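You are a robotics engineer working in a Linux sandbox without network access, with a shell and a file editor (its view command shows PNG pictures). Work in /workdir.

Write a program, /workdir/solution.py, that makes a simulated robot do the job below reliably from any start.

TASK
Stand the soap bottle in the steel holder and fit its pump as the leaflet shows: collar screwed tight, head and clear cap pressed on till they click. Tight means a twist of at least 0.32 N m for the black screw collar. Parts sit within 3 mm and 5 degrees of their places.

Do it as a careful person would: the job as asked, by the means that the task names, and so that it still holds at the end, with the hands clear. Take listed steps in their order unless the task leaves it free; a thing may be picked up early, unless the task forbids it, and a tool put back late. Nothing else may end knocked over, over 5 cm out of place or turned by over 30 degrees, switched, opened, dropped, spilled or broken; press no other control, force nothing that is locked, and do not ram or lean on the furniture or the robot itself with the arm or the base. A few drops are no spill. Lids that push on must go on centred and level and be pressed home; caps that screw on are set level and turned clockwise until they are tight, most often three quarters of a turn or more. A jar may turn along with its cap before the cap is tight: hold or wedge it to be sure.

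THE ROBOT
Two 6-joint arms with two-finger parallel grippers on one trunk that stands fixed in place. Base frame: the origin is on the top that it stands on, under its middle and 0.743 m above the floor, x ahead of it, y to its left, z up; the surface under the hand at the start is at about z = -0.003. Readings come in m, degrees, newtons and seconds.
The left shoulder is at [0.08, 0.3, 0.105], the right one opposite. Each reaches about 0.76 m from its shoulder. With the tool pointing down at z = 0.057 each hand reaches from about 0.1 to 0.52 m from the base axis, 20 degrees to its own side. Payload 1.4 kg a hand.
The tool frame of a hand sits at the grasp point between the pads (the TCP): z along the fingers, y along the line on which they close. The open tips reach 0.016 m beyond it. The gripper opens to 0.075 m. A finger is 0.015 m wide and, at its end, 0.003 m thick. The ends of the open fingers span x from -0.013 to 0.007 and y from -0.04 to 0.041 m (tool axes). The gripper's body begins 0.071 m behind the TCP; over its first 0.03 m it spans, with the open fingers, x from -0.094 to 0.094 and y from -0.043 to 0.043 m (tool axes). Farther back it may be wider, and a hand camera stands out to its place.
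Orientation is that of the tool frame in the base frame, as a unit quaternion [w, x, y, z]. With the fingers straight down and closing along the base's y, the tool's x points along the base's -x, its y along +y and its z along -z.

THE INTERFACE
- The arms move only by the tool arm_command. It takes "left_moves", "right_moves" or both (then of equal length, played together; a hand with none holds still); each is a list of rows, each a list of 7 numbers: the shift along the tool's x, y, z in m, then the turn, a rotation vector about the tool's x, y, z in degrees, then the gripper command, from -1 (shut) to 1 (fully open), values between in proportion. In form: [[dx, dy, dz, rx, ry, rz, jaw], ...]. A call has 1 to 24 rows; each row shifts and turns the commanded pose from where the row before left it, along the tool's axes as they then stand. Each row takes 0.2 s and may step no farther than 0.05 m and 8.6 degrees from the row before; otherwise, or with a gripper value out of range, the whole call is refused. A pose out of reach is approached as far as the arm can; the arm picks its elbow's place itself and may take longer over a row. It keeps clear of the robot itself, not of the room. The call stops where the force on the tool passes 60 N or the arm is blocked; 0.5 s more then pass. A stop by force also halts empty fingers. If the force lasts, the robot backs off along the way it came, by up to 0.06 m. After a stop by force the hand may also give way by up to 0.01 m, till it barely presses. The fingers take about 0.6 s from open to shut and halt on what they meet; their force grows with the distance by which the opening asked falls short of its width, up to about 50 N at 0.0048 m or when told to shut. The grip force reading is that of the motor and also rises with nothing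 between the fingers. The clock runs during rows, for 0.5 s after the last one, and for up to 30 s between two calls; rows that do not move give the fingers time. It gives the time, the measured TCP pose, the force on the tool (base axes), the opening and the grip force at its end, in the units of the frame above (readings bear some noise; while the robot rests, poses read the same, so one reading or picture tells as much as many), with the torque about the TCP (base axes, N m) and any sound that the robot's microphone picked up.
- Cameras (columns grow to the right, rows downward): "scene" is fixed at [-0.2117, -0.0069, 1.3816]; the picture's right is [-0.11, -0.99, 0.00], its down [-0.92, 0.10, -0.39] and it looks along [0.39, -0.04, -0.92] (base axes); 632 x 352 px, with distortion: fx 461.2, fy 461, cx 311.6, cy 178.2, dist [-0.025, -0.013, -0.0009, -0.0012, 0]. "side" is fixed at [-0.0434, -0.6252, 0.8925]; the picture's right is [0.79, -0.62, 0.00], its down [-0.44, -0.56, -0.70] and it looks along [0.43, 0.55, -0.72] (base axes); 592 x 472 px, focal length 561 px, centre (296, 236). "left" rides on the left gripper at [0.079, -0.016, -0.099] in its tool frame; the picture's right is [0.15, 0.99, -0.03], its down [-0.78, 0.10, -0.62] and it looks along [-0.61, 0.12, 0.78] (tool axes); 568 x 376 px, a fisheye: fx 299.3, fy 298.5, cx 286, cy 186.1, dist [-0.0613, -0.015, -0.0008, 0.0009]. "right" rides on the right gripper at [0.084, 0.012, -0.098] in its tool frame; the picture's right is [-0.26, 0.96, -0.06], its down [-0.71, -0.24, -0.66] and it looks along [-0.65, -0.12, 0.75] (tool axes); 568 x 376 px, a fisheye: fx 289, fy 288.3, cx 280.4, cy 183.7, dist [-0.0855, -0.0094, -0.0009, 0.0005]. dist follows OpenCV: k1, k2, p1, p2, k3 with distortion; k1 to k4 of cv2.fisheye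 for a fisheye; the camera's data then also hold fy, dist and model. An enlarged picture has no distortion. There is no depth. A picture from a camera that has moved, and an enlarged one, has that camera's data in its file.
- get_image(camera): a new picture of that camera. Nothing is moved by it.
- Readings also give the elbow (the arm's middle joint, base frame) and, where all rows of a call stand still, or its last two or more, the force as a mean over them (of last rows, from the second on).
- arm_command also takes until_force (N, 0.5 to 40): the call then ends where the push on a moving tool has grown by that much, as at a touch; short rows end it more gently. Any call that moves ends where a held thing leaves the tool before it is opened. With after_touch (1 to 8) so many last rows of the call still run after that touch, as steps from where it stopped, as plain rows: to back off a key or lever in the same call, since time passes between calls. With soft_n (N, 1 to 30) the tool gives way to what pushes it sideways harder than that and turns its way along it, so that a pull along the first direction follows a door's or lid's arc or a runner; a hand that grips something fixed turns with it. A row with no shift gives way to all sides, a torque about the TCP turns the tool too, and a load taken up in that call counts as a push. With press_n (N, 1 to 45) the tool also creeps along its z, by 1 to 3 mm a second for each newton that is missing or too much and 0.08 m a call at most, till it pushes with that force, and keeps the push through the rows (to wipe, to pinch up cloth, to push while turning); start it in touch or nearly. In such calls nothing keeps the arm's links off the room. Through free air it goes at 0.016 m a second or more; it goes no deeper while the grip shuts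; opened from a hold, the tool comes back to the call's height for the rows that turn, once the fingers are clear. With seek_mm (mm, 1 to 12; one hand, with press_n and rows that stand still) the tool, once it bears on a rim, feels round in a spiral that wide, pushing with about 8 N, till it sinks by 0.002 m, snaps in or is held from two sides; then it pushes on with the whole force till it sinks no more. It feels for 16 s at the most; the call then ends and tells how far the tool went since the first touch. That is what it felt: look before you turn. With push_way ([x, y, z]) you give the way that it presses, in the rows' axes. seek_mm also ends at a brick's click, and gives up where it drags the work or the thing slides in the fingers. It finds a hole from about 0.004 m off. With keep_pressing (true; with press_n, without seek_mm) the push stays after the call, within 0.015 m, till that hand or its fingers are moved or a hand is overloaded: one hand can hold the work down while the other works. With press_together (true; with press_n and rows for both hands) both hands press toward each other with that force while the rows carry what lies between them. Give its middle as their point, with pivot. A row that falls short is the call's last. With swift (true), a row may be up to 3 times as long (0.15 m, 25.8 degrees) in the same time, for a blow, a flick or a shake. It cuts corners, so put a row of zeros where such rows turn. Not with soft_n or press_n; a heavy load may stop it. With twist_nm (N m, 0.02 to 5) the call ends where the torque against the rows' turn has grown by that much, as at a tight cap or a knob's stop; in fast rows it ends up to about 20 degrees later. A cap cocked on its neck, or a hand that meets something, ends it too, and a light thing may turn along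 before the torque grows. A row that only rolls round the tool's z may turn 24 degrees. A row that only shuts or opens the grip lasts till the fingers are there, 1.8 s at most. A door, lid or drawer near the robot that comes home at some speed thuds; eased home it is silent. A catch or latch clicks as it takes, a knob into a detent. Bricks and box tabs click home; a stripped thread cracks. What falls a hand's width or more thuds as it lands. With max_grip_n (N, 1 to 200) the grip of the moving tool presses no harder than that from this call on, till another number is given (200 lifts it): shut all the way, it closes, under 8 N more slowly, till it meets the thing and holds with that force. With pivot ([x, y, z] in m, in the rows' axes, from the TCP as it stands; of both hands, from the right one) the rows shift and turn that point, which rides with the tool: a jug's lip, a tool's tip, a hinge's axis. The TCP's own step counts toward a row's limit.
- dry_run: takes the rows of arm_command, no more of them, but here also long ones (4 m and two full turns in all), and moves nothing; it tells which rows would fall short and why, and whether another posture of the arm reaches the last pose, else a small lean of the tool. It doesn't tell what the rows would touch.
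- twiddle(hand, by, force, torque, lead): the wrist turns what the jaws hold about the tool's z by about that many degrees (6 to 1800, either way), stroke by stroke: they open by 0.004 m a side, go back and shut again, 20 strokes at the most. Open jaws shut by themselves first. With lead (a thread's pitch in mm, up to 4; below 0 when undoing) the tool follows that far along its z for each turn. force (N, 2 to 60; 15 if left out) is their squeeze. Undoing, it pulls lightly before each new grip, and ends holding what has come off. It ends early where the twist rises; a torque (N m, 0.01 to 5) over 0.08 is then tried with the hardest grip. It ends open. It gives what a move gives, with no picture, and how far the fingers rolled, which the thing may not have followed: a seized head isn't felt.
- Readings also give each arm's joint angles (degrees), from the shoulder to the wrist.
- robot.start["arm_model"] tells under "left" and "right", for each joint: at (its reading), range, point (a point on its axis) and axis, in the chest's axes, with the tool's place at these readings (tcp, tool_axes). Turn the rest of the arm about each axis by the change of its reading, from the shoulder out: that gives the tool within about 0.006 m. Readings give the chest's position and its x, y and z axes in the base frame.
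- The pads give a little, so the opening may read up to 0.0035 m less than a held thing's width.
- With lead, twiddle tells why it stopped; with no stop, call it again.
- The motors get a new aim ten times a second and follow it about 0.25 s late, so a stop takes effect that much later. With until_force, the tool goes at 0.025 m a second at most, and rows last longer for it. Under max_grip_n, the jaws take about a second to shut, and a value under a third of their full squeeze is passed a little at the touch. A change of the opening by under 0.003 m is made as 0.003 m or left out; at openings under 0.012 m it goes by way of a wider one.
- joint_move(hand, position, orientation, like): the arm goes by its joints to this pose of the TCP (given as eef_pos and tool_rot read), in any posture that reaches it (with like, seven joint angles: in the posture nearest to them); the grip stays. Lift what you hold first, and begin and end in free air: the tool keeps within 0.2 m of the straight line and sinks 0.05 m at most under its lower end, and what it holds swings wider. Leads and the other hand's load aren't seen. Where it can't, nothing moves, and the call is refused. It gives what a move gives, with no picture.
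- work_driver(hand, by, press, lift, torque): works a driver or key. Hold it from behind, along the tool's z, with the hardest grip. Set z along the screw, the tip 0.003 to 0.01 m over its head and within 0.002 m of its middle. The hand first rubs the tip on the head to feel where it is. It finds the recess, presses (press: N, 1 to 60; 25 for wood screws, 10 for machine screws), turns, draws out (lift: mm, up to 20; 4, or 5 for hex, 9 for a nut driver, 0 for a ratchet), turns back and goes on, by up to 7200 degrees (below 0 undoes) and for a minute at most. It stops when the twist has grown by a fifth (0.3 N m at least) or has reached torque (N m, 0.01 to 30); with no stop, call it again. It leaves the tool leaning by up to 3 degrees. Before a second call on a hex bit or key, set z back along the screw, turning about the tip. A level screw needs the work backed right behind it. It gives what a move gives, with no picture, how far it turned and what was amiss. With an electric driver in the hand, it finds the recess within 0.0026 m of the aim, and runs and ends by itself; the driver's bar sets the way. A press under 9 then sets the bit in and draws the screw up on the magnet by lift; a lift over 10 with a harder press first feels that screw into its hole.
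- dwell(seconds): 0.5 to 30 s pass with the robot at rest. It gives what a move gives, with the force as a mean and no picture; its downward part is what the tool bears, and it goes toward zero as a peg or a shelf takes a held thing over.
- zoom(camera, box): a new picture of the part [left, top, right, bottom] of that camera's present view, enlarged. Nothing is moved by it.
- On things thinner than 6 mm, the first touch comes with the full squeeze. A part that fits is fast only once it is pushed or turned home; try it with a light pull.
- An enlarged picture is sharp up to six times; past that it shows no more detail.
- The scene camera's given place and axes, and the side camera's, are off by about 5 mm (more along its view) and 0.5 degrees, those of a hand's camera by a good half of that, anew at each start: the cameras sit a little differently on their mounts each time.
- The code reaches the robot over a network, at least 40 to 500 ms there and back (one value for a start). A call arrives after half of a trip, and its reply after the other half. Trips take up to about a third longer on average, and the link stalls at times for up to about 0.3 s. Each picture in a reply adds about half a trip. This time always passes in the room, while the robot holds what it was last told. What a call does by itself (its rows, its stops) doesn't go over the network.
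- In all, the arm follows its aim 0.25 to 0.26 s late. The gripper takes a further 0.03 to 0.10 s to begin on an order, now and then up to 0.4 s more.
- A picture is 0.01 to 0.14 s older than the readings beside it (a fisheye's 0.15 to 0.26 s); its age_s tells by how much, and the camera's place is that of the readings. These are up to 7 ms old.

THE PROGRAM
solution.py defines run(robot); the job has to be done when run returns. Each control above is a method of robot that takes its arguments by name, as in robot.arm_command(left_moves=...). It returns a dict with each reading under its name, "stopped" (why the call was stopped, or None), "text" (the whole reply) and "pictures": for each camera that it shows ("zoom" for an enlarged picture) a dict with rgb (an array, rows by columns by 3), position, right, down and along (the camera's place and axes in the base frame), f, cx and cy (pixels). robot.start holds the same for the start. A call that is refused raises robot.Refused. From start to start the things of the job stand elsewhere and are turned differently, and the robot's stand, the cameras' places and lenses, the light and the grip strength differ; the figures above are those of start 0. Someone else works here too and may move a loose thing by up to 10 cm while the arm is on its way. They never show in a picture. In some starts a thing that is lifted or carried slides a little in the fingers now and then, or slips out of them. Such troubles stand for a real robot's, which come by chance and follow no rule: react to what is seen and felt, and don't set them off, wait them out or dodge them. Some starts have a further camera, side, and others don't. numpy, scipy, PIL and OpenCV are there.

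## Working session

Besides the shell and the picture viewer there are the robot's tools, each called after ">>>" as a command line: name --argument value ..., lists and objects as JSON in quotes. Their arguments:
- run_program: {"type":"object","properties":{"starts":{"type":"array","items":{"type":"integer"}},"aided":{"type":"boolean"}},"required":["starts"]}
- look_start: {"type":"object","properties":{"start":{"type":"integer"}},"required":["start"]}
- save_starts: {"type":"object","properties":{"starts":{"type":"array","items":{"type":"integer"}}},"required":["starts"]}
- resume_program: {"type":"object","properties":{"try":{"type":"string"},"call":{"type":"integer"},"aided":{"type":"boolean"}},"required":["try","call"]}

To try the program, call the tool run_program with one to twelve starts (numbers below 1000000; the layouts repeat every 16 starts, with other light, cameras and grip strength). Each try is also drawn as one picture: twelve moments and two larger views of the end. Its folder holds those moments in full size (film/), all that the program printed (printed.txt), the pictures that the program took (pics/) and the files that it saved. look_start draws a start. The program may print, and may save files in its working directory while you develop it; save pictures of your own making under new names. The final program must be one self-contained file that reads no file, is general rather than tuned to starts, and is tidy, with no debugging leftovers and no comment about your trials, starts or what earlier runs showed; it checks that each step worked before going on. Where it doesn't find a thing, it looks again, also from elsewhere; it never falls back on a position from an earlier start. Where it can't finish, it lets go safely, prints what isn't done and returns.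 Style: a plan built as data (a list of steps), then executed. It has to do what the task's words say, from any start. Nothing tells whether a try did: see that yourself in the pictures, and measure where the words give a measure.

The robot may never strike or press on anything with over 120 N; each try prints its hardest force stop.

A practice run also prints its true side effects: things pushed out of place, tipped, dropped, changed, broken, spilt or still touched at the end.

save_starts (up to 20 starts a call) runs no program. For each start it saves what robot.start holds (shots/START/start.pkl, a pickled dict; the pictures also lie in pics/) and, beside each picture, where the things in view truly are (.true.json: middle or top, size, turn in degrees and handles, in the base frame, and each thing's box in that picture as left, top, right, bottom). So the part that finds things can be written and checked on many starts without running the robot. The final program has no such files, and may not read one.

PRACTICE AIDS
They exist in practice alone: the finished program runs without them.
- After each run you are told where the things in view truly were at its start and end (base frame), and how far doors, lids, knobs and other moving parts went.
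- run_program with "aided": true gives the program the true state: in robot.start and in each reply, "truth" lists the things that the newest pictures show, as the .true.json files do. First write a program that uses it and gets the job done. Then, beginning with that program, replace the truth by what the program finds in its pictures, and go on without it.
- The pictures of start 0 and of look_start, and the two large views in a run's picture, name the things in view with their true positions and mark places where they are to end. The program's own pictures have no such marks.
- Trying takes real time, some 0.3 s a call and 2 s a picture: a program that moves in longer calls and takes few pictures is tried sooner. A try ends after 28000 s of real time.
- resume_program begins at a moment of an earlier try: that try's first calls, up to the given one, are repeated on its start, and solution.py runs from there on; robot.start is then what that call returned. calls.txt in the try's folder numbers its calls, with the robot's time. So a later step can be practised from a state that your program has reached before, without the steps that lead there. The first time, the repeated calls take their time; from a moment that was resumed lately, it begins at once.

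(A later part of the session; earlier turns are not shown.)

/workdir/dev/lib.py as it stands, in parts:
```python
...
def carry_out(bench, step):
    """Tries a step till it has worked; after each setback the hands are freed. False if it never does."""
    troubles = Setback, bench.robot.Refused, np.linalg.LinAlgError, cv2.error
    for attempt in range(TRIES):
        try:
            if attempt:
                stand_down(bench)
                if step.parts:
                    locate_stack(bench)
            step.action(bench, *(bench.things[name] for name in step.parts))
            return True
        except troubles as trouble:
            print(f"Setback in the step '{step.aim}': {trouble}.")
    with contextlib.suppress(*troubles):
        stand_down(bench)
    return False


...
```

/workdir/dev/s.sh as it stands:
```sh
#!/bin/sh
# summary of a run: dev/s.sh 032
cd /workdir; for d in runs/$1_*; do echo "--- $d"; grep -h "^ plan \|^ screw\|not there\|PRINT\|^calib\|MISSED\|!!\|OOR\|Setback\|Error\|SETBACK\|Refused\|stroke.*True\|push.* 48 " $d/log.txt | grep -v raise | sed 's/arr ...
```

```bash
cd /workdir; dev/s.sh 047 200 | grep -v "plan .* direct\|None snap\|^calib\|PRINT.*fitted\|click F\|^ screw\|^TRUE" | sed 's/ F \[.*//; s/Setback in the step//'
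```

```text
--- runs/047_start48
 stroke 543 True 5 6 7 8 8 11 14 7 14 7 15 66
 stroke 552 True 34 57
 !! [1036.6, 669] stopped in row 1 (right hand): the held thing left the tool; the commanded pose is now the measured one None
SETBACK 669  'set the clear cap on the collar': the right arm stopped: stopped in row 1 (right hand): the held thing left the tool; the commanded pose is now the measured one ['set_
--- runs/047_start49
 stroke 551 True 12 9 13 8 14 47 66
 stroke 558 True 76
 plan cap right LAYOVER 90 q [-2 11 28 67 1 12] lean 15
--- runs/047_start50
 stroke 524 True 8 10 12 23 59
 stroke 534 True 62
--- runs/047_start52
 OOR ['left_joint angles: [86.0, 21.7, 0.0, 133.3, -25.9, 142.0, -51.0]', "left hand out of reach, approached as far as the arm can: row 2 (row 2: the arm would meet the robot's body; short by 0.013 m
SETBACK 333  'screw the collar tight': the left arm stopped: out of reach ['screw_tight', 'push', 'play']
 OOR ['left_joint angles: [86.6, 22.0, 0.0, 132.3, -24.4, 143.5, -48.5]', "left hand out of reach, approached as far as the arm can: row 2 (row 2: the arm would meet the robot's body; short by 0.004 m
SETBACK 373  'screw the collar tight': the left arm stopped: out of reach ['screw_tight', 'push', 'play']
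 OOR ['left_joint angles: [86.9, 22.5, 0.0, 130.9, -22.3, 144.6, -47.5]', "left hand out of reach, approached as far as the arm can: row 2 (row 2: the arm would meet the robot's body; short by 0.006 m
SETBACK 411  'screw the collar tight': the left arm stopped: out of reach ['screw_tight', 'push', 'play']
 stroke 600 True 11 15 8 12 12 8 16 42 59
 stroke 610 True 70
 !! [1425.2, 723] stopped in row 1 (right hand): the held thing left the tool; the commanded pose is now the measured one None
SETBACK 723  'set the clear cap on the collar': the right arm stopped: stopped in row 1 (right hand): the held thing left the tool; the commanded pose is now the measured one ['set_
--- runs/047_start53
 stroke 462 True 6 8 10 10 9 13 7 12 13 10 17 24 50 59
 stroke 472 True 61
 plan cap right LAYOVER 90 q [12 22 13 67 1 3] lean 8
 !! [877.1, 626] stopped in row 1 (right hand): the held thing left the tool; the commanded pose is now the measured one None
SETBACK 626  'set the clear cap on the collar': the right arm stopped: stopped in row 1 (right hand): the held thing left the tool; the commanded pose is now the measured one ['set_
 !! [892.4, 638] None thud
 not there cap 658
 not there cap 694
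 not there cap 716
 not there cap 737
 not there cap 752
 not there cap 772
 not there cap 787
 not there cap 804
 not there cap 826
SETBACK 826  'set the clear cap on the collar': the cap is nowhere to be seen ['set_on', 'locate']
 plan cap right LAYOVER 90 q [-18 7 48 68 10 16] lean 30
 OOR ['left_joint angles: [-40.7, -33.2, 0.0, 87.8, 82.7, 90.0, 0.2]', 'right_joint angles: [-19.9, -3.5, 0.0, 125.7, 85.6, 81.5, 14.2]', "right hand out of reach, approached as far as the arm can: ro
SETBACK 873  'set the clear cap on the collar': the right arm stopped: out of reach ['set_on', 'fetch', 'pick', 'travel', 'follow', 'play']
 OOR ['left_joint angles: [-41.3, -34.1, 0.0, 88.1, 82.6, 89.2, 0.3]', 'right_joint angles: [-19.9, -3.6, 0.0, 126.0, 85.5, 81.5, 14.2]', "right hand out of reach, approached as far as the arm can: ro
 plan cap right LAYOVER 90 q [-18 7 47 68 10 16] lean 30
 OOR ['left_joint angles: [-40.0, -33.2, 0.0, 87.1, 82.3, 91.1, 0.8]', 'right_joint angles: [-19.1, -3.1, 0.0, 126.2, 85.5, 81.0, 15.2]', "right hand out of reach, approached as far as the arm can: ro
SETBACK 906  'set the clear cap on the collar': the right arm stopped: out of reach ['set_on', 'fetch', 'pick', 'travel', 'follow', 'play']
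 plan cap right LAYOVER 90 q [-19 6 48 68 10 17] lean 30
 OOR ['left_joint angles: [-39.9, -32.8, 0.0, 86.9, 82.6, 90.6, 0.3]', 'right_joint angles: [-20.5, -3.7, 0.0, 126.0, 85.5, 81.0, 16.1]', "right hand out of reach, approached as far as the arm can: ro
SETBACK 938  'set the clear cap on the collar': the right arm stopped: out of reach ['set_on', 'fetch', 'pick', 'travel', 'follow', 'play']
 plan cap right LAYOVER 90 q [-17 8 47 68 9 15] lean 30
 OOR ['left_joint angles: [-38.7, -32.7, 0.0, 86.5, 82.8, 91.6, 0.9]', 'right_joint angles: [-18.2, -3.2, 0.0, 126.1, 85.7, 81.6, 14.1]', "right hand out of reach, approached as far as the arm can: ro
SETBACK 971  'set the clear cap on the collar': the right arm stopped: out of reach ['set_on', 'fetch', 'pick', 'travel', 'follow', 'play']
PRINT 982 Not done: set the clear cap on the collar; press the clear cap till it clicks []
--- runs/047_start54
 stroke 576 True 9 11 12 19 6 37 55 67
 stroke 586 True 68
 !! [1252.7, 691] stopped in row 2 (right hand): the held thing left the tool; the commanded pose is now the measured one None
SETBACK 691  'set the clear cap on the collar': the right arm stopped: stopped in row 2 (right hand): the held thing left the tool; the commanded pose is now the measured one ['set_
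--- runs/047_start55
 stroke 586 True 7 18 51 49 46 42 49 56 60
 stroke 598 True 48 38 64
 plan cap right LAYOVER 90 q [-7 8 32 64 2 12] lean 15
 !! [1147.5, 709] stopped in row 1 (right hand): the held thing left the tool; the commanded pose is now the measured one None
SETBACK 709  'set the clear cap on the collar': the right arm stopped: stopped in row 1 (right hand): the held thing left the tool; the commanded pose is now the measured one ['set_
 !! [1166.5, 722] None thud
 not there cap 738
 not there cap 793
--- runs/047_start57
 stroke 593 True 13 7 14 15 59
 stroke 605 True 75
 !! [996.6, 678] stopped in row 2 (right hand): the force on the tool passed its limit at 60 N (the readings are from after the stop); the commanded pose is now the measured one snap
SETBACK 678  'set the head on the pump': the right arm stopped: stopped in row 2 (right hand): the force on the tool passed its limit at 60 N (the readings are from after the stop);
 not there holder 708
 not there holder 734
 not there holder 760
 not there holder 772
 not there holder 780
SETBACK 798  'set the head on the pump': the holder is nowhere to be seen ['locate_stack', 'locate']
 not there holder 810
 not there holder 836
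 not there holder 844
 not there holder 871
 not there holder 883
 not there holder 891
SETBACK 909  'set the head on the pump': the holder is nowhere to be seen ['locate_stack', 'locate']
 not there holder 921
 not there holder 947
 not there holder 955
 not there holder 969
 not there holder 994
 not there holder 1006
 not there holder 1014
 not there holder 1022
SETBACK 1039  'set the head on the pump': the holder is nowhere to be seen ['locate_stack', 'locate']
 not there holder 1051
 not there holder 1077
 not there holder 1085
 not there holder 1112
 not there holder 1124
 not there holder 1132
SETBACK 1150  'set the head on the pump': the holder is nowhere to be seen ['locate_stack', 'locate']
 not there holder 1162
 not there holder 1188
 not there holder 1196
 not there holder 1223
 not there holder 1235
 not there holder 1243
SETBACK 1261  'set the head on the pump': the holder is nowhere to be seen ['locate_stack', 'locate']
PRINT 1269 Not done: set the head on the pump; press the head till it clicks; set the clear cap on the collar; press the clear cap till it clicks []
--- runs/047_start58
--- runs/047_start59
 stroke 506 True 10 16 8 11 14 9 14 63
 stroke 513 True 61
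SETBACK 602  'set the head on the pump': the head sits 0.2 mm aside, 1.0 mm high and 5 degrees off ['set_on', 'confirm']
--- runs/047_start60
 stroke 596 True 11 10 15 21 56 74
 stroke 608 True 67
SETBACK 736  'set the clear cap on the collar': the head isn't seen where it should be ['set_on', 'measure']
 !! [1321.8, 742] None thud
 not there cap 772
 !! [1447.1, 799] stopped in row 12 (right hand): the force on the tool passed its limit at 60 N (the readings are from after the stop); the commanded pose is now the measured one None
SETBACK 799  'set the clear cap on the collar': the right arm stopped: stopped in row 12 (right hand): the force on the tool passed its limit at 60 N (the readings are from after th
 not there cap 825
 not there cap 857
 not there cap 871
 not there cap 881
 not there cap 903
 not there cap 915
 not there cap 927
 not there cap 947
 not there cap 966
 not there cap 979
 not there cap 1001
 not there cap 1014
 not there cap 1024
 not there cap 1040
 not there cap 1052
 not there cap 1064
 not there cap 1076
 not there cap 1092
 not there cap 1104
SETBACK 1104  'set the clear cap on the collar': the cap is nowhere to be seen ['set_on', 'locate']
 not there cap 1140
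 not there cap 1150
 not there cap 1158
 not there cap 1182
 not there cap 1194
 not there cap 1209
 not there cap 1219
 not there cap 1227
 not there cap 1241
 not there cap 1251
 not there cap 1259
 not there cap 1272
 not there cap 1280
 not there cap 1288
SETBACK 1288  'set the clear cap on the collar': the cap is nowhere to be seen ['set_on', 'locate']
 not there cap 1325
 not there cap 1335
 not there cap 1347
 not there cap 1368
 not there cap 1380
 not there cap 1392
 not there cap 1404
 not there cap 1417
 not there cap 1425
 not there cap 1433
 not there cap 1447
 not there cap 1455
 not there cap 1463
 not there cap 1478
 not there cap 1488
 not there cap 1497
SETBACK 1499  'set the clear cap on the collar': the cap is nowhere to be seen ['set_on', 'locate']
 !! [2818.9, 1500] stopped in row 1 (left hand): the arm was blocked (hand on something outside); the commanded pose is now the measured one None
SETBACK 1500  'set the clear cap on the collar': the left arm stopped: stopped in row 1 (left hand): the arm was blocked (hand on something outside); the commanded pose is now the m
PRINT 1509 Not done: set the clear cap on the collar; press the clear cap till it clicks []
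--- runs/047_start61
```

```bash
cd /workdir && ls && wc -l src/*.py && ls runs 2>/dev/null | tail -20
```

```text
__pycache__
build.sh
data
dev
pics
runs
shots
solution.py
src
start0
v
    21 src/00_head.py
   100 src/10_geom.py
   155 src/30_view.py
   247 src/40_shape.py
   109 src/50_fit.py
   219 src/55_arm.py
   145 src/60_things.py
   204 src/70_bench.py
   110 src/75_survey.py
    99 src/80_calib.py
   179 src/82_inspect.py
   244 src/85_grasp.py
   246 src/88_fitting.py
    55 src/95_plan.py
  2133 total
042_start40
043_start21
044_start3
045_start3
046_start40
046_start45
046_start47
046_start62
047_start48
047_start49
047_start50
047_start52
047_start53
047_start54
047_start55
047_start57
047_start58
047_start59
047_start60
047_start61
```

```bash
cd /workdir && cat src/00_head.py src/10_geom.py src/30_view.py src/55_arm.py
```

```text
"""Stands the soap bottle in the steel holder and fits pump, collar, head and clear cap."""
import contextlib
import functools
import heapq
import itertools
import math
from collections import namedtuple

import cv2
import numpy as np
from numpy.linalg import inv, norm
from scipy.spatial import ConvexHull
from scipy.spatial.transform import Rotation

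MM = 0.001
DEG = math.pi / 180
UP = np.array([0.0, 0.0, 1.0])


class Setback(Exception):
    """A step did not work; it may be tried again."""
# ---------------------------------------------------------------- poses (4 x 4 matrices)

def turn(vector):
    """The pose that turns by a rotation vector."""
    result = np.eye(4)
    result[:3, :3] = cv2.Rodrigues(np.array(vector, float))[0]
    return result


def shift(x=0.0, y=0.0, z=0.0):
    result = np.eye(4)
    result[:3, 3] = x, y, z
    return result


def turn_x(angle):
    return turn([angle, 0, 0])


def turn_y(angle):
    return turn([0, angle, 0])


def turn_z(angle):
    return turn([0, 0, angle])


def scaled(factor):
    return np.diag([factor, factor, factor, 1.0])


def place(pose):
    return pose[:3, 3].copy()


def axis(pose, index=2):
    return pose[:3, index].copy()


def at(point, pose):
    """The orientation of a pose, put at a point."""
    result = pose.copy()
    result[:3, 3] = point
    return result


def apply(pose, points):
    return np.asarray(points) @ pose[:3, :3].T + pose[:3, 3]


def from_steps(steps):
    """The pose for three shifts and a rotation vector."""
    return at(steps[:3], turn(steps[3:6]))


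def to_steps(pose):
    return np.r_[pose[:3, 3], Rotation.from_matrix(pose[:3, :3]).as_rotvec()]


def about(point, rotation):
    """A rotation carried out about a point."""
    return shift(*point) @ rotation @ shift(*-np.asarray(point))


def unit(vectors):
    return vectors / (norm(vectors, axis=-1, keepdims=True) + 1e-12)


def angle_between(a, b):
    return math.atan2(norm(np.cross(a, b)), np.dot(a, b))


def align(a, b):
    """The smallest rotation that takes direction a to direction b."""
    normal = np.cross(a, b)
    if norm(normal) < 1e-9:
        normal = np.cross(a, np.roll(a, 1) + [0.1, 0.2, 0.4])
    return turn(unit(normal) * angle_between(a, b))


def heading(vector):
    return math.atan2(vector[1], vector[0])


def wrap(angle, period=2 * math.pi):
    return (angle + period / 2) % period - period / 2


def straight(start, end, step, step_angle=6 * DEG):
    """Poses along the straight way from start (left out) to end."""
    rotation = to_steps(inv(start) @ end)[3:]
    way = place(end) - place(start)
    count = int(max(norm(way) / step, norm(rotation) / step_angle)) + 1
    return [at(place(start) + way * part, start @ turn(rotation * part))
            for part in np.arange(1, count + 1) / count]


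def hand_pose(point, facing, lean=0.0, roll=0.0):
    """A tool pose: fingers down, then leant so that they point toward the heading `facing`."""
    return at(point, turn_z(facing) @ turn_y(math.pi - lean) @ turn_z(roll))
# ---------------------------------------------------------------- pictures

def camera_pose(picture):
    pose = shift(*picture["position"])
    axes = np.array([picture["right"], picture["down"], picture["along"]]).T
    pose[:3, :3] = Rotation.from_matrix(axes).as_matrix()
    return pose


def lens_pixels(lens, points):
    """The pixels of points that are given in a camera's own frame."""
    points = np.asarray(points)
    across = norm(points[..., :2], axis=-1) + 1e-12
    if lens.get("model") == "fisheye":
        radius = np.arctan2(across, points[..., 2])
        radius = radius * np.polyval([*lens["dist"][::-1], 1], np.minimum(radius, 1.3) ** 2)
    else:
        radius = across / np.maximum(points[..., 2], 1e-3)
        if "dist" in lens:
            radius = radius * np.polyval([*lens["dist"][1::-1], 1], np.minimum(radius, 1.0) ** 2)
    focal = [lens["f"], lens.get("fy", lens["f"])]
    return points[..., :2] * (radius / across)[..., None] * focal + [lens["cx"], lens["cy"]]


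def zoom_on(robot, name, lens, pose, point, radius):
    """An enlarged picture that holds a ball about a point."""
    middle = apply(inv(pose), point)
    right = unit(np.cross([0, 1, 0], middle))
    down = unit(np.cross(middle, right))
    pixels = lens_pixels(lens, middle + radius * np.array([right, -right, down, -down]))
    size = np.array(lens["rgb"].shape[1::-1])
    low = np.clip(pixels.min(0), 0, size - 30)
    high = np.clip(pixels.max(0), low + 30, size)
    return robot.zoom(camera=name, box=[*low.tolist(), *high.tolist()])["pictures"]["zoom"]


class View:
    """A picture with the pose of its camera, and the edges in it."""

    DIRECTIONS = 12

    def __init__(self, picture, pose, riders=(), fixtures=()):
        """Riders move with the camera and fixtures don't; both hide things, each with a margin."""
        self.lens, self.pose, self.rgb = picture, pose, picture["rgb"]
        self.riders, self.fixtures, self.maps = list(riders), list(fixtures), {}
        self.size = np.array(self.rgb.shape[1::-1])
        self.tones = np.log(self.rgb.astype(np.float32) + np.float32(0.15 * self.rgb.mean() + 4))
        self.smooth = cv2.GaussianBlur(self.tones, (0, 0), 0.9)
        self.ground_tone = np.median(self.tones[::4, ::4], axis=(0, 1))
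        self.open = np.ones(self.rgb.shape[:2], np.float32)

    def blank(self, bodies, margin):
        """Leaves what the bodies cover out of later searches; of flat ones, just their rims."""
        for body in bodies:
            for corners in body.shape.corners:
                if apply(inv(self.pose) @ body.frame, corners)[:, 2].min() < 0.02:
                    continue
                pixels = np.clip(self.pixels(apply(body.frame, corners)), -9000, 9000)
                outline = cv2.convexHull(pixels.astype(np.int32))
                cv2.polylines(self.open, [outline, np.int32(pixels[-4:])], True, 0, 2 * margin + 1)
                if np.ptp(corners[:, 2]) > np.ptp(corners[:, 0]) / 15:
                    cv2.fillConvexPoly(self.open, outline, 0)
        self.maps = {}

    def leave_out(self, body):
        self.blank([body], 2)
        self.fixtures.append((body, -0.5 * MM))

    def screens(self, pose):
        """What hides things from the camera at that pose."""
        return self.fixtures + [(Body(body.shape, pose @ body.frame), margin)
                                for body, margin in self.riders]

    def pixels(self, points):
        return lens_pixels(self.lens, apply(inv(self.pose), points))

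    def holds(self, pixels, border=3):
        return np.all((pixels >= border) & (pixels < self.size - 1 - border), axis=-1)

    def tone(self, points):
        """The middling colour at some points, in logarithms."""
        return np.median(sample(self.smooth, [self.pixels(points)])[0], axis=0)

    def rays(self, pixels):
        """The directions of the pixels of an enlarged picture."""
        flat = (np.asarray(pixels) - [self.lens["cx"], self.lens["cy"]]) / self.lens["f"]
        return unit(flat @ self.pose[:3, :2].T + self.pose[:3, 2])

    def on_level(self, pixels, height):
        rays, eye = self.rays(pixels), place(self.pose)
        return eye + rays * (height - eye[2]) / rays[..., 2:]

    def magnification(self, point):
        """Pixels to the metre at a point."""
        return self.lens["f"] / max(apply(inv(self.pose), point)[2], 0.02)

    def nearest_edges(self, pixels, normals, reach):
        """For each pixel, how far along its normal the likeliest edge lies, and how clear it is."""
        steps = np.arange(-int(reach) - 2, int(reach) + 3)
        along = normals[:, ::-1] * [1, -1]
        profiles = np.mean([sample(self.smooth, (pixels + side * along)[:, None]
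                                   + steps[:, None] * normals[:, None])
                            for side in (-3, -1, 1, 3)], axis=0)
        slope = norm(profiles[:, 2:] - profiles[:, :-2], axis=2)
        before, here, after = slope[:, :-2], slope[:, 1:-1], slope[:, 2:]
        peak = 0.5 * (before - after) / np.minimum(before - 2 * here + after, -1e-6)
        offsets = steps[2:-2] + np.clip(peak, -0.5, 0.5)
        clear = here ** 2 / (here ** 2 + 0.03 ** 2) * ((here >= before) & (here >= after))
        best = np.arange(len(pixels)), np.argmax(clear * np.exp(-(offsets / reach) ** 2), axis=1)
        return offsets[best], clear[best] * self.holds(pixels)

    def edge_maps(self, shrink):
        """For each direction, where the shrunk picture has a thin edge across it (0 to 1)."""
        if shrink in self.maps:
            return self.maps[shrink]
        small = cv2.GaussianBlur(shrunk(self.tones, shrink), (0, 0), 0.7)
        dx, dy = (cv2.Scharr(small, -1, *order, scale=1 / 16) for order in ((1, 0), (0, 1)))
        xx, yy, xy = (dx * dx).sum(2), (dy * dy).sum(2), (dx * dy).sum(2)
        direction = 0.5 * np.arctan2(2 * xy, xx - yy)
        slope = np.sqrt(xx + yy)
        grid = np.dstack(np.meshgrid(np.arange(slope.shape[1]), np.arange(slope.shape[0])))
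        across = np.dstack([np.cos(direction), np.sin(direction)])
        crest = slope >= np.maximum(sample(slope, grid + across), sample(slope, grid - across))
        beside = np.minimum(sample(slope, grid + 2.5 * across), sample(slope, grid - 2.5 * across))
        sharp = np.maximum(slope - beside, 0) ** 2
        clear = crest * sharp / (sharp + 0.04 ** 2)
        maps = []
        for index in range(self.DIRECTIONS):
            off = wrap(direction - index * math.pi / self.DIRECTIONS, math.pi)
            facing = (clear * np.exp(-(off / (20 * DEG)) ** 2)).astype(np.float32)
            maps.append(np.minimum(2.3 * cv2.GaussianBlur(facing, (0, 0), 0.9), 1))
        self.maps[shrink] = np.array(maps) * shrunk(self.open, shrink)
        return self.maps[shrink]

    def patches(self, colour, shrink):
        """A shrunk picture whose sum over a patch is the length of that part of its border where
        the inside is nearer to a colour than the outside."""
        if (colour, shrink) not in self.maps:
            tones = cv2.GaussianBlur(shrunk(self.tones, shrink), (0, 0), 1.0)
            vivid = np.float32(2.6 * np.array(colour) - 0.9 * np.mean(colour))
            unlike = norm(tones - self.ground_tone - vivid, axis=2)
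            dx, dy = (cv2.Scharr(unlike, -1, *order, scale=1 / 32) for order in ((1, 0), (0, 1)))
            weight = shrunk(self.open, shrink) / np.sqrt(dx * dx + dy * dy + 0.02 ** 2)
            self.maps[colour, shrink] = np.gradient(dx * weight, axis=1) + np.gradient(dy * weight, axis=0)
        return self.maps[colour, shrink]


def sample(image, pixels):
    """An image's values at a grid of pixels."""
    return cv2.remap(image, np.asarray(pixels, np.float32), None, cv2.INTER_LINEAR,
                     borderMode=cv2.BORDER_REPLICATE)


def shrunk(image, shrink):
    return cv2.resize(image, None, fx=1 / shrink, fy=1 / shrink, interpolation=cv2.INTER_AREA)
# ---------------------------------------------------------------- arms

class Chain:
    """Kinematics of one arm. Joints: base, shoulder, elbow, wrist pitch, wrist swing, roll."""

    SHOULDER, UPPER, FORE, FORE_RISE, WRIST = 0.02, 0.264, 0.245, 0.06, 0.074
    TOOL = shift(0.1663, 0, -0.044) @ turn_y(90 * DEG)
    LOW = np.array([-145, -55, -68, -87, -87, -117]) * DEG
    HIGH = np.array([145, 118, 85, 87, 87, 117]) * DEG
    RAISED = np.array([0, -32, -4, 83, 0, 0]) * DEG

    def __init__(self, start, name):
        points = np.array(start["arm_model"][name]["point"]) + start["chest position"]
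        self.base = np.r_[points[0, :2], points[1, 2]]

    def frames(self, q):
        """The poses of shoulder, elbow, wrist, hand and tool."""
        shoulder = at(self.base, turn_z(q[0])) @ at([self.SHOULDER, 0, 0], turn_y(q[1]))
        elbow = shoulder @ at([0, 0, self.UPPER], turn_y(q[2]))
        wrist = elbow @ at([self.FORE, 0, self.FORE_RISE], turn_y(q[3]))
        hand = wrist @ at([self.WRIST, 0, 0], turn_z(q[4]))
        return shoulder, elbow, wrist, hand, hand @ turn_x(q[5]) @ self.TOOL

    def tool(self, q):
        return self.frames(q)[-1]

    def joints(self, tool):
        """The joint angles for a tool pose, limits aside, or None if it is too far."""
        hand = tool @ inv(self.TOOL)
        reach = place(hand) - self.base
        base = heading(reach)
        local = turn_z(-base) @ hand
        swing = math.asin(np.clip(local[1, 0], -1, 1))
        pitch = wrap(math.atan2(-local[2, 0], local[0, 0]) - 1) + 1
        rolled = turn_z(-swing) @ turn_y(-pitch) @ local
        x = math.hypot(*reach[:2]) - self.SHOULDER - self.WRIST * math.cos(pitch)
        z = reach[2] + self.WRIST * math.sin(pitch)
        fore = math.hypot(self.FORE, self.FORE_RISE)
        cosine = (x * x + z * z - self.UPPER ** 2 - fore ** 2) / (2 * self.UPPER * fore)
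        if abs(cosine) > 1:
            return None
        bend = math.acos(cosine)
        shoulder = math.atan2(x, z) - math.atan2(fore * math.sin(bend), self.UPPER + fore * cosine)
        elbow = bend - math.atan2(self.FORE, self.FORE_RISE)
        return np.array([base, shoulder, elbow, pitch - shoulder - elbow, swing,
                         math.atan2(rolled[2, 1], rolled[1, 1])])


class Arm:
    """One arm, moved by true tool poses: the joints' offsets and friction are allowed for."""

    SLACK = np.array([0.3, 0.6, 0.45, 0.47, 0.5, 0.5]) * DEG  # how far a joint trails its aim
    STIFFNESS = np.array([80, 80, 80, 10, 10, 10])  # N m for each radian that it trails
    WIDEST = 0.075
    ROWS = 24

    def __init__(self, robot, name):
        self.robot, self.name = robot, name
        self.chain = Chain(robot.start, name)
        self.parked = Chain.RAISED + [math.copysign(40 * DEG, self.chain.base[1]), 0, 0, 0, 0, 0]
        self.offset = np.zeros(6)  # true joint angles less their readings
        self.drift = np.eye(4)  # what the offsets leave over, about the present posture
        self.strain = 23 * DEG  # how far a joint may trail before the arm counts as blocked
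        self.width = self.WIDEST
        self.load = None  # the thing in the fingers
        self.hold = None  # its pose in the tool's frame
        self.source = None  # and the pose that it was taken from
        self.note(robot.start)
        self.aim = self.q.copy()
        self.lens = robot.start["pictures"][name]
        self.mount = inv(self.chain.tool(self.q)) @ camera_pose(self.lens)
        self.links, self.hand, self.finger = link_shapes(), hand_shape(self.mount), finger_shape()

    def note(self, reply):
        """Takes over the readings of a reply."""
        read = shift(*reply[self.name + "_eef_pos"])
        read[:3, :3] = Rotation.from_quat(np.roll(reply[self.name + "_tool_rot"], -1)).as_matrix()
        self.q = self.chain.joints(read)
        self.opening = reply[self.name + "_opening"]
        self.force = np.array(reply[self.name + "_wrist_force"])
        self.torque = np.array(reply[self.name + "_ft_torque"])
        self.clicked = "snap" in (reply.get("heard") or "")

    @property
    def tool(self):
        return self.tool_at(self.q)

    def tool_at(self, q):
        return self.drift @ self.chain.tool(q + self.offset)

    def bodies(self, q, opening):
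        """Upper arm, forearm, wrist, hand and the two fingers."""
        frames = [self.drift @ frame for frame in self.chain.frames(q + self.offset)]
        return [*map(Body, self.links, frames), Body(self.hand, frames[-1]),
                *both_fingers(self.finger, frames[-1], opening)]

    def bearing(self, point):
        return heading(point - self.chain.base)

    def joints(self, tool, margin=1.0 * DEG):
        """The joint readings at a true tool pose, or None if it is out of reach."""
        q = self.chain.joints(inv(self.drift) @ tool)
        if q is None:
            return None
        q -= self.offset
        return q if np.all((q > Chain.LOW + margin) & (q < Chain.HIGH - margin)) else None

    def needed(self, tool):
        q = self.joints(tool, 0.0)
        if q is None:
            raise Setback(f"the {self.name} hand can't reach that far")
        return q

    def play(self, aims, free=True, **options):
        """Sends joint aims as rows. `free`: they end with nothing pushing on the hand."""
        jaw = float(np.clip(2 * self.width / self.WIDEST - 1, -1, 1))
        aims = np.clip(aims, Chain.LOW, Chain.HIGH)
        aims = np.vstack([self.spaced(start, end, 1.38) for start, end in zip([self.aim, *aims], aims)])
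        for first in range(0, len(aims), self.ROWS):
            batch = aims[first:first + self.ROWS]
            poses = [self.chain.tool(q) for q in (self.aim, *batch)]
            steps = [to_steps(inv(a) @ b) for a, b in zip(poses, poses[1:])]
            rows = [[*step[:3].round(6).tolist(), *(step[3:] / DEG).round(4).tolist(), jaw]
                    for step in steps]
            reply = self.robot.arm_command(**{self.name + "_moves": rows}, **options)
            self.note(reply)
            if reply["stopped"] or "out of reach" in reply["text"]:
                self.aim = self.q.copy()
                raise Setback(f"the {self.name} arm stopped: {reply['stopped'] or 'out of reach'}")
            self.aim = batch[-1]
        if free:
            self.aim = self.q + np.clip(self.aim - self.q, -1.2 * self.SLACK, 1.2 * self.SLACK)

    def follow(self, path, free=True):
        """Moves through joint readings, each joint aimed ahead by its slack."""
        aims, lead, last = [], self.aim - self.q, self.q
        for q in path:
            lead = np.clip(lead + 3 * (q - last), -0.85 * self.SLACK, 0.85 * self.SLACK)
            aims.append(q + lead)
            last = q
        self.play(aims, free)

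    def spaced(self, start, end, pace=1.0):
        """Joint readings from start (left out) to end, a row apart at the given share of full pace."""
        poses = [self.chain.tool(q) for q in np.linspace(start, end, 7)]
        steps = np.array([to_steps(inv(a) @ b) for a, b in zip(poses, poses[1:])])
        rows = max(norm(steps[:, :3], axis=1).max() / 0.034, norm(steps[:, 3:], axis=1).max() / 0.1)
        return np.linspace(start, end, int(6 * rows / pace) + 2)[1:]

    def line(self, tool, step=6 * MM, free=True):
        """Moves straight to a true tool pose, by a step a row."""
        self.follow([self.needed(pose) for pose in straight(self.tool, tool, step, 4 * DEG)], free)

    def above(self, tool, height):
        """The pose that high over a tool pose, leant outward only as far as it must be."""
        goal = shift(z=height) @ tool
        sideways = np.cross(unit((place(goal) - self.chain.base) * [1, 1, 0]), UP)
        leant = (about(place(goal), turn(sideways * lean * DEG)) @ goal for lean in range(0, 40, 2))
        return next((pose for pose in leant if self.joints(pose) is not None), goal)

    def rise(self, height):
        self.line(self.above(self.tool, height))

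    def settle(self, tool, point=(0, 0, 0), within=0.6 * MM, tries=10):
        """Nudges the joints till a point of the tool is where the pose `tool` puts it."""
        goal = self.needed(tool)
        eager = np.full(6, 0.55)
        for _ in range(tries):
            miss = (apply(tool, point) - apply(self.tool, point)) * [1, 1, 0.5]
            if norm(miss) < within and norm(to_steps(inv(self.tool) @ tool)[3:]) < 0.8 * DEG:
                break
            before, error = self.q, goal - self.q
            wanted = np.abs(error) > np.array([0.04, 0.06, 0.06, 0.08, 0.1, 0.25]) * DEG
            self.play([self.q + wanted * (error + np.sign(error) * eager * self.SLACK)])
            stuck = wanted & ((self.q - before) * np.sign(error) < 0.3 * np.abs(error))
            passed = wanted & ((goal - self.q) * np.sign(error) < -0.05 * DEG)
            eager = np.clip(eager + 0.2 * stuck - 0.2 * passed, 0.3, 1.6)

    def give(self, q, point):
        """How far each joint trails its aim for each newton with which a point of the hand bears down."""
        local = apply(inv(self.tool_at(q)), point)
        drops = [point[2] - apply(self.tool_at(q + nudge), local)[2] for nudge in 1e-5 * np.eye(6)]
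        return np.divide(drops, 1e-5 * self.STIFFNESS)

    def strength(self, q, point):
        """The hardest push that may be asked there: neither a joint nor the hand may trail too far."""
        give = self.give(q, point)
        return self.strain / max(np.abs(give).max(), 2.4 * give ** 2 @ self.STIFFNESS)

    def push(self, point, force):
        """Bears down on a point, more and more, up to about a force or till something clicks."""
        start, give = self.q, self.give(self.q, point)
        most = min(1.3 * force, self.strength(start, point))
        for asked in np.linspace(0, most, int(most / 5) + 2)[1:]:
            try:
                self.play([start + (asked - less) * give for less in (2.5, 0, 0)], free=False)
            except Setback:
                self.strain *= 0.9
                raise
            if self.clicked or self.force[2] > force + 4:
                break
        return self.clicked

    def relax(self):
        """Takes the force out of the joints where they stand."""
        for _ in range(2):
            self.play(self.spaced(self.aim, self.q, 0.5), free=False)

    def grip(self, width, force=200):
        self.width = min(width, self.WIDEST)
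        if abs(self.width - self.opening) > MM:
            self.play([self.aim], max_grip_n=force)

    def view(self, point, radius):
        """An enlarged picture of a ball about a point."""
        camera = self.tool @ self.mount
        fingers = both_fingers(self.finger, inv(self.mount), self.opening)
        return View(zoom_on(self.robot, self.name, self.lens, camera, point, radius), camera,
                    [(finger, 0.8 * MM) for finger in fingers])
```

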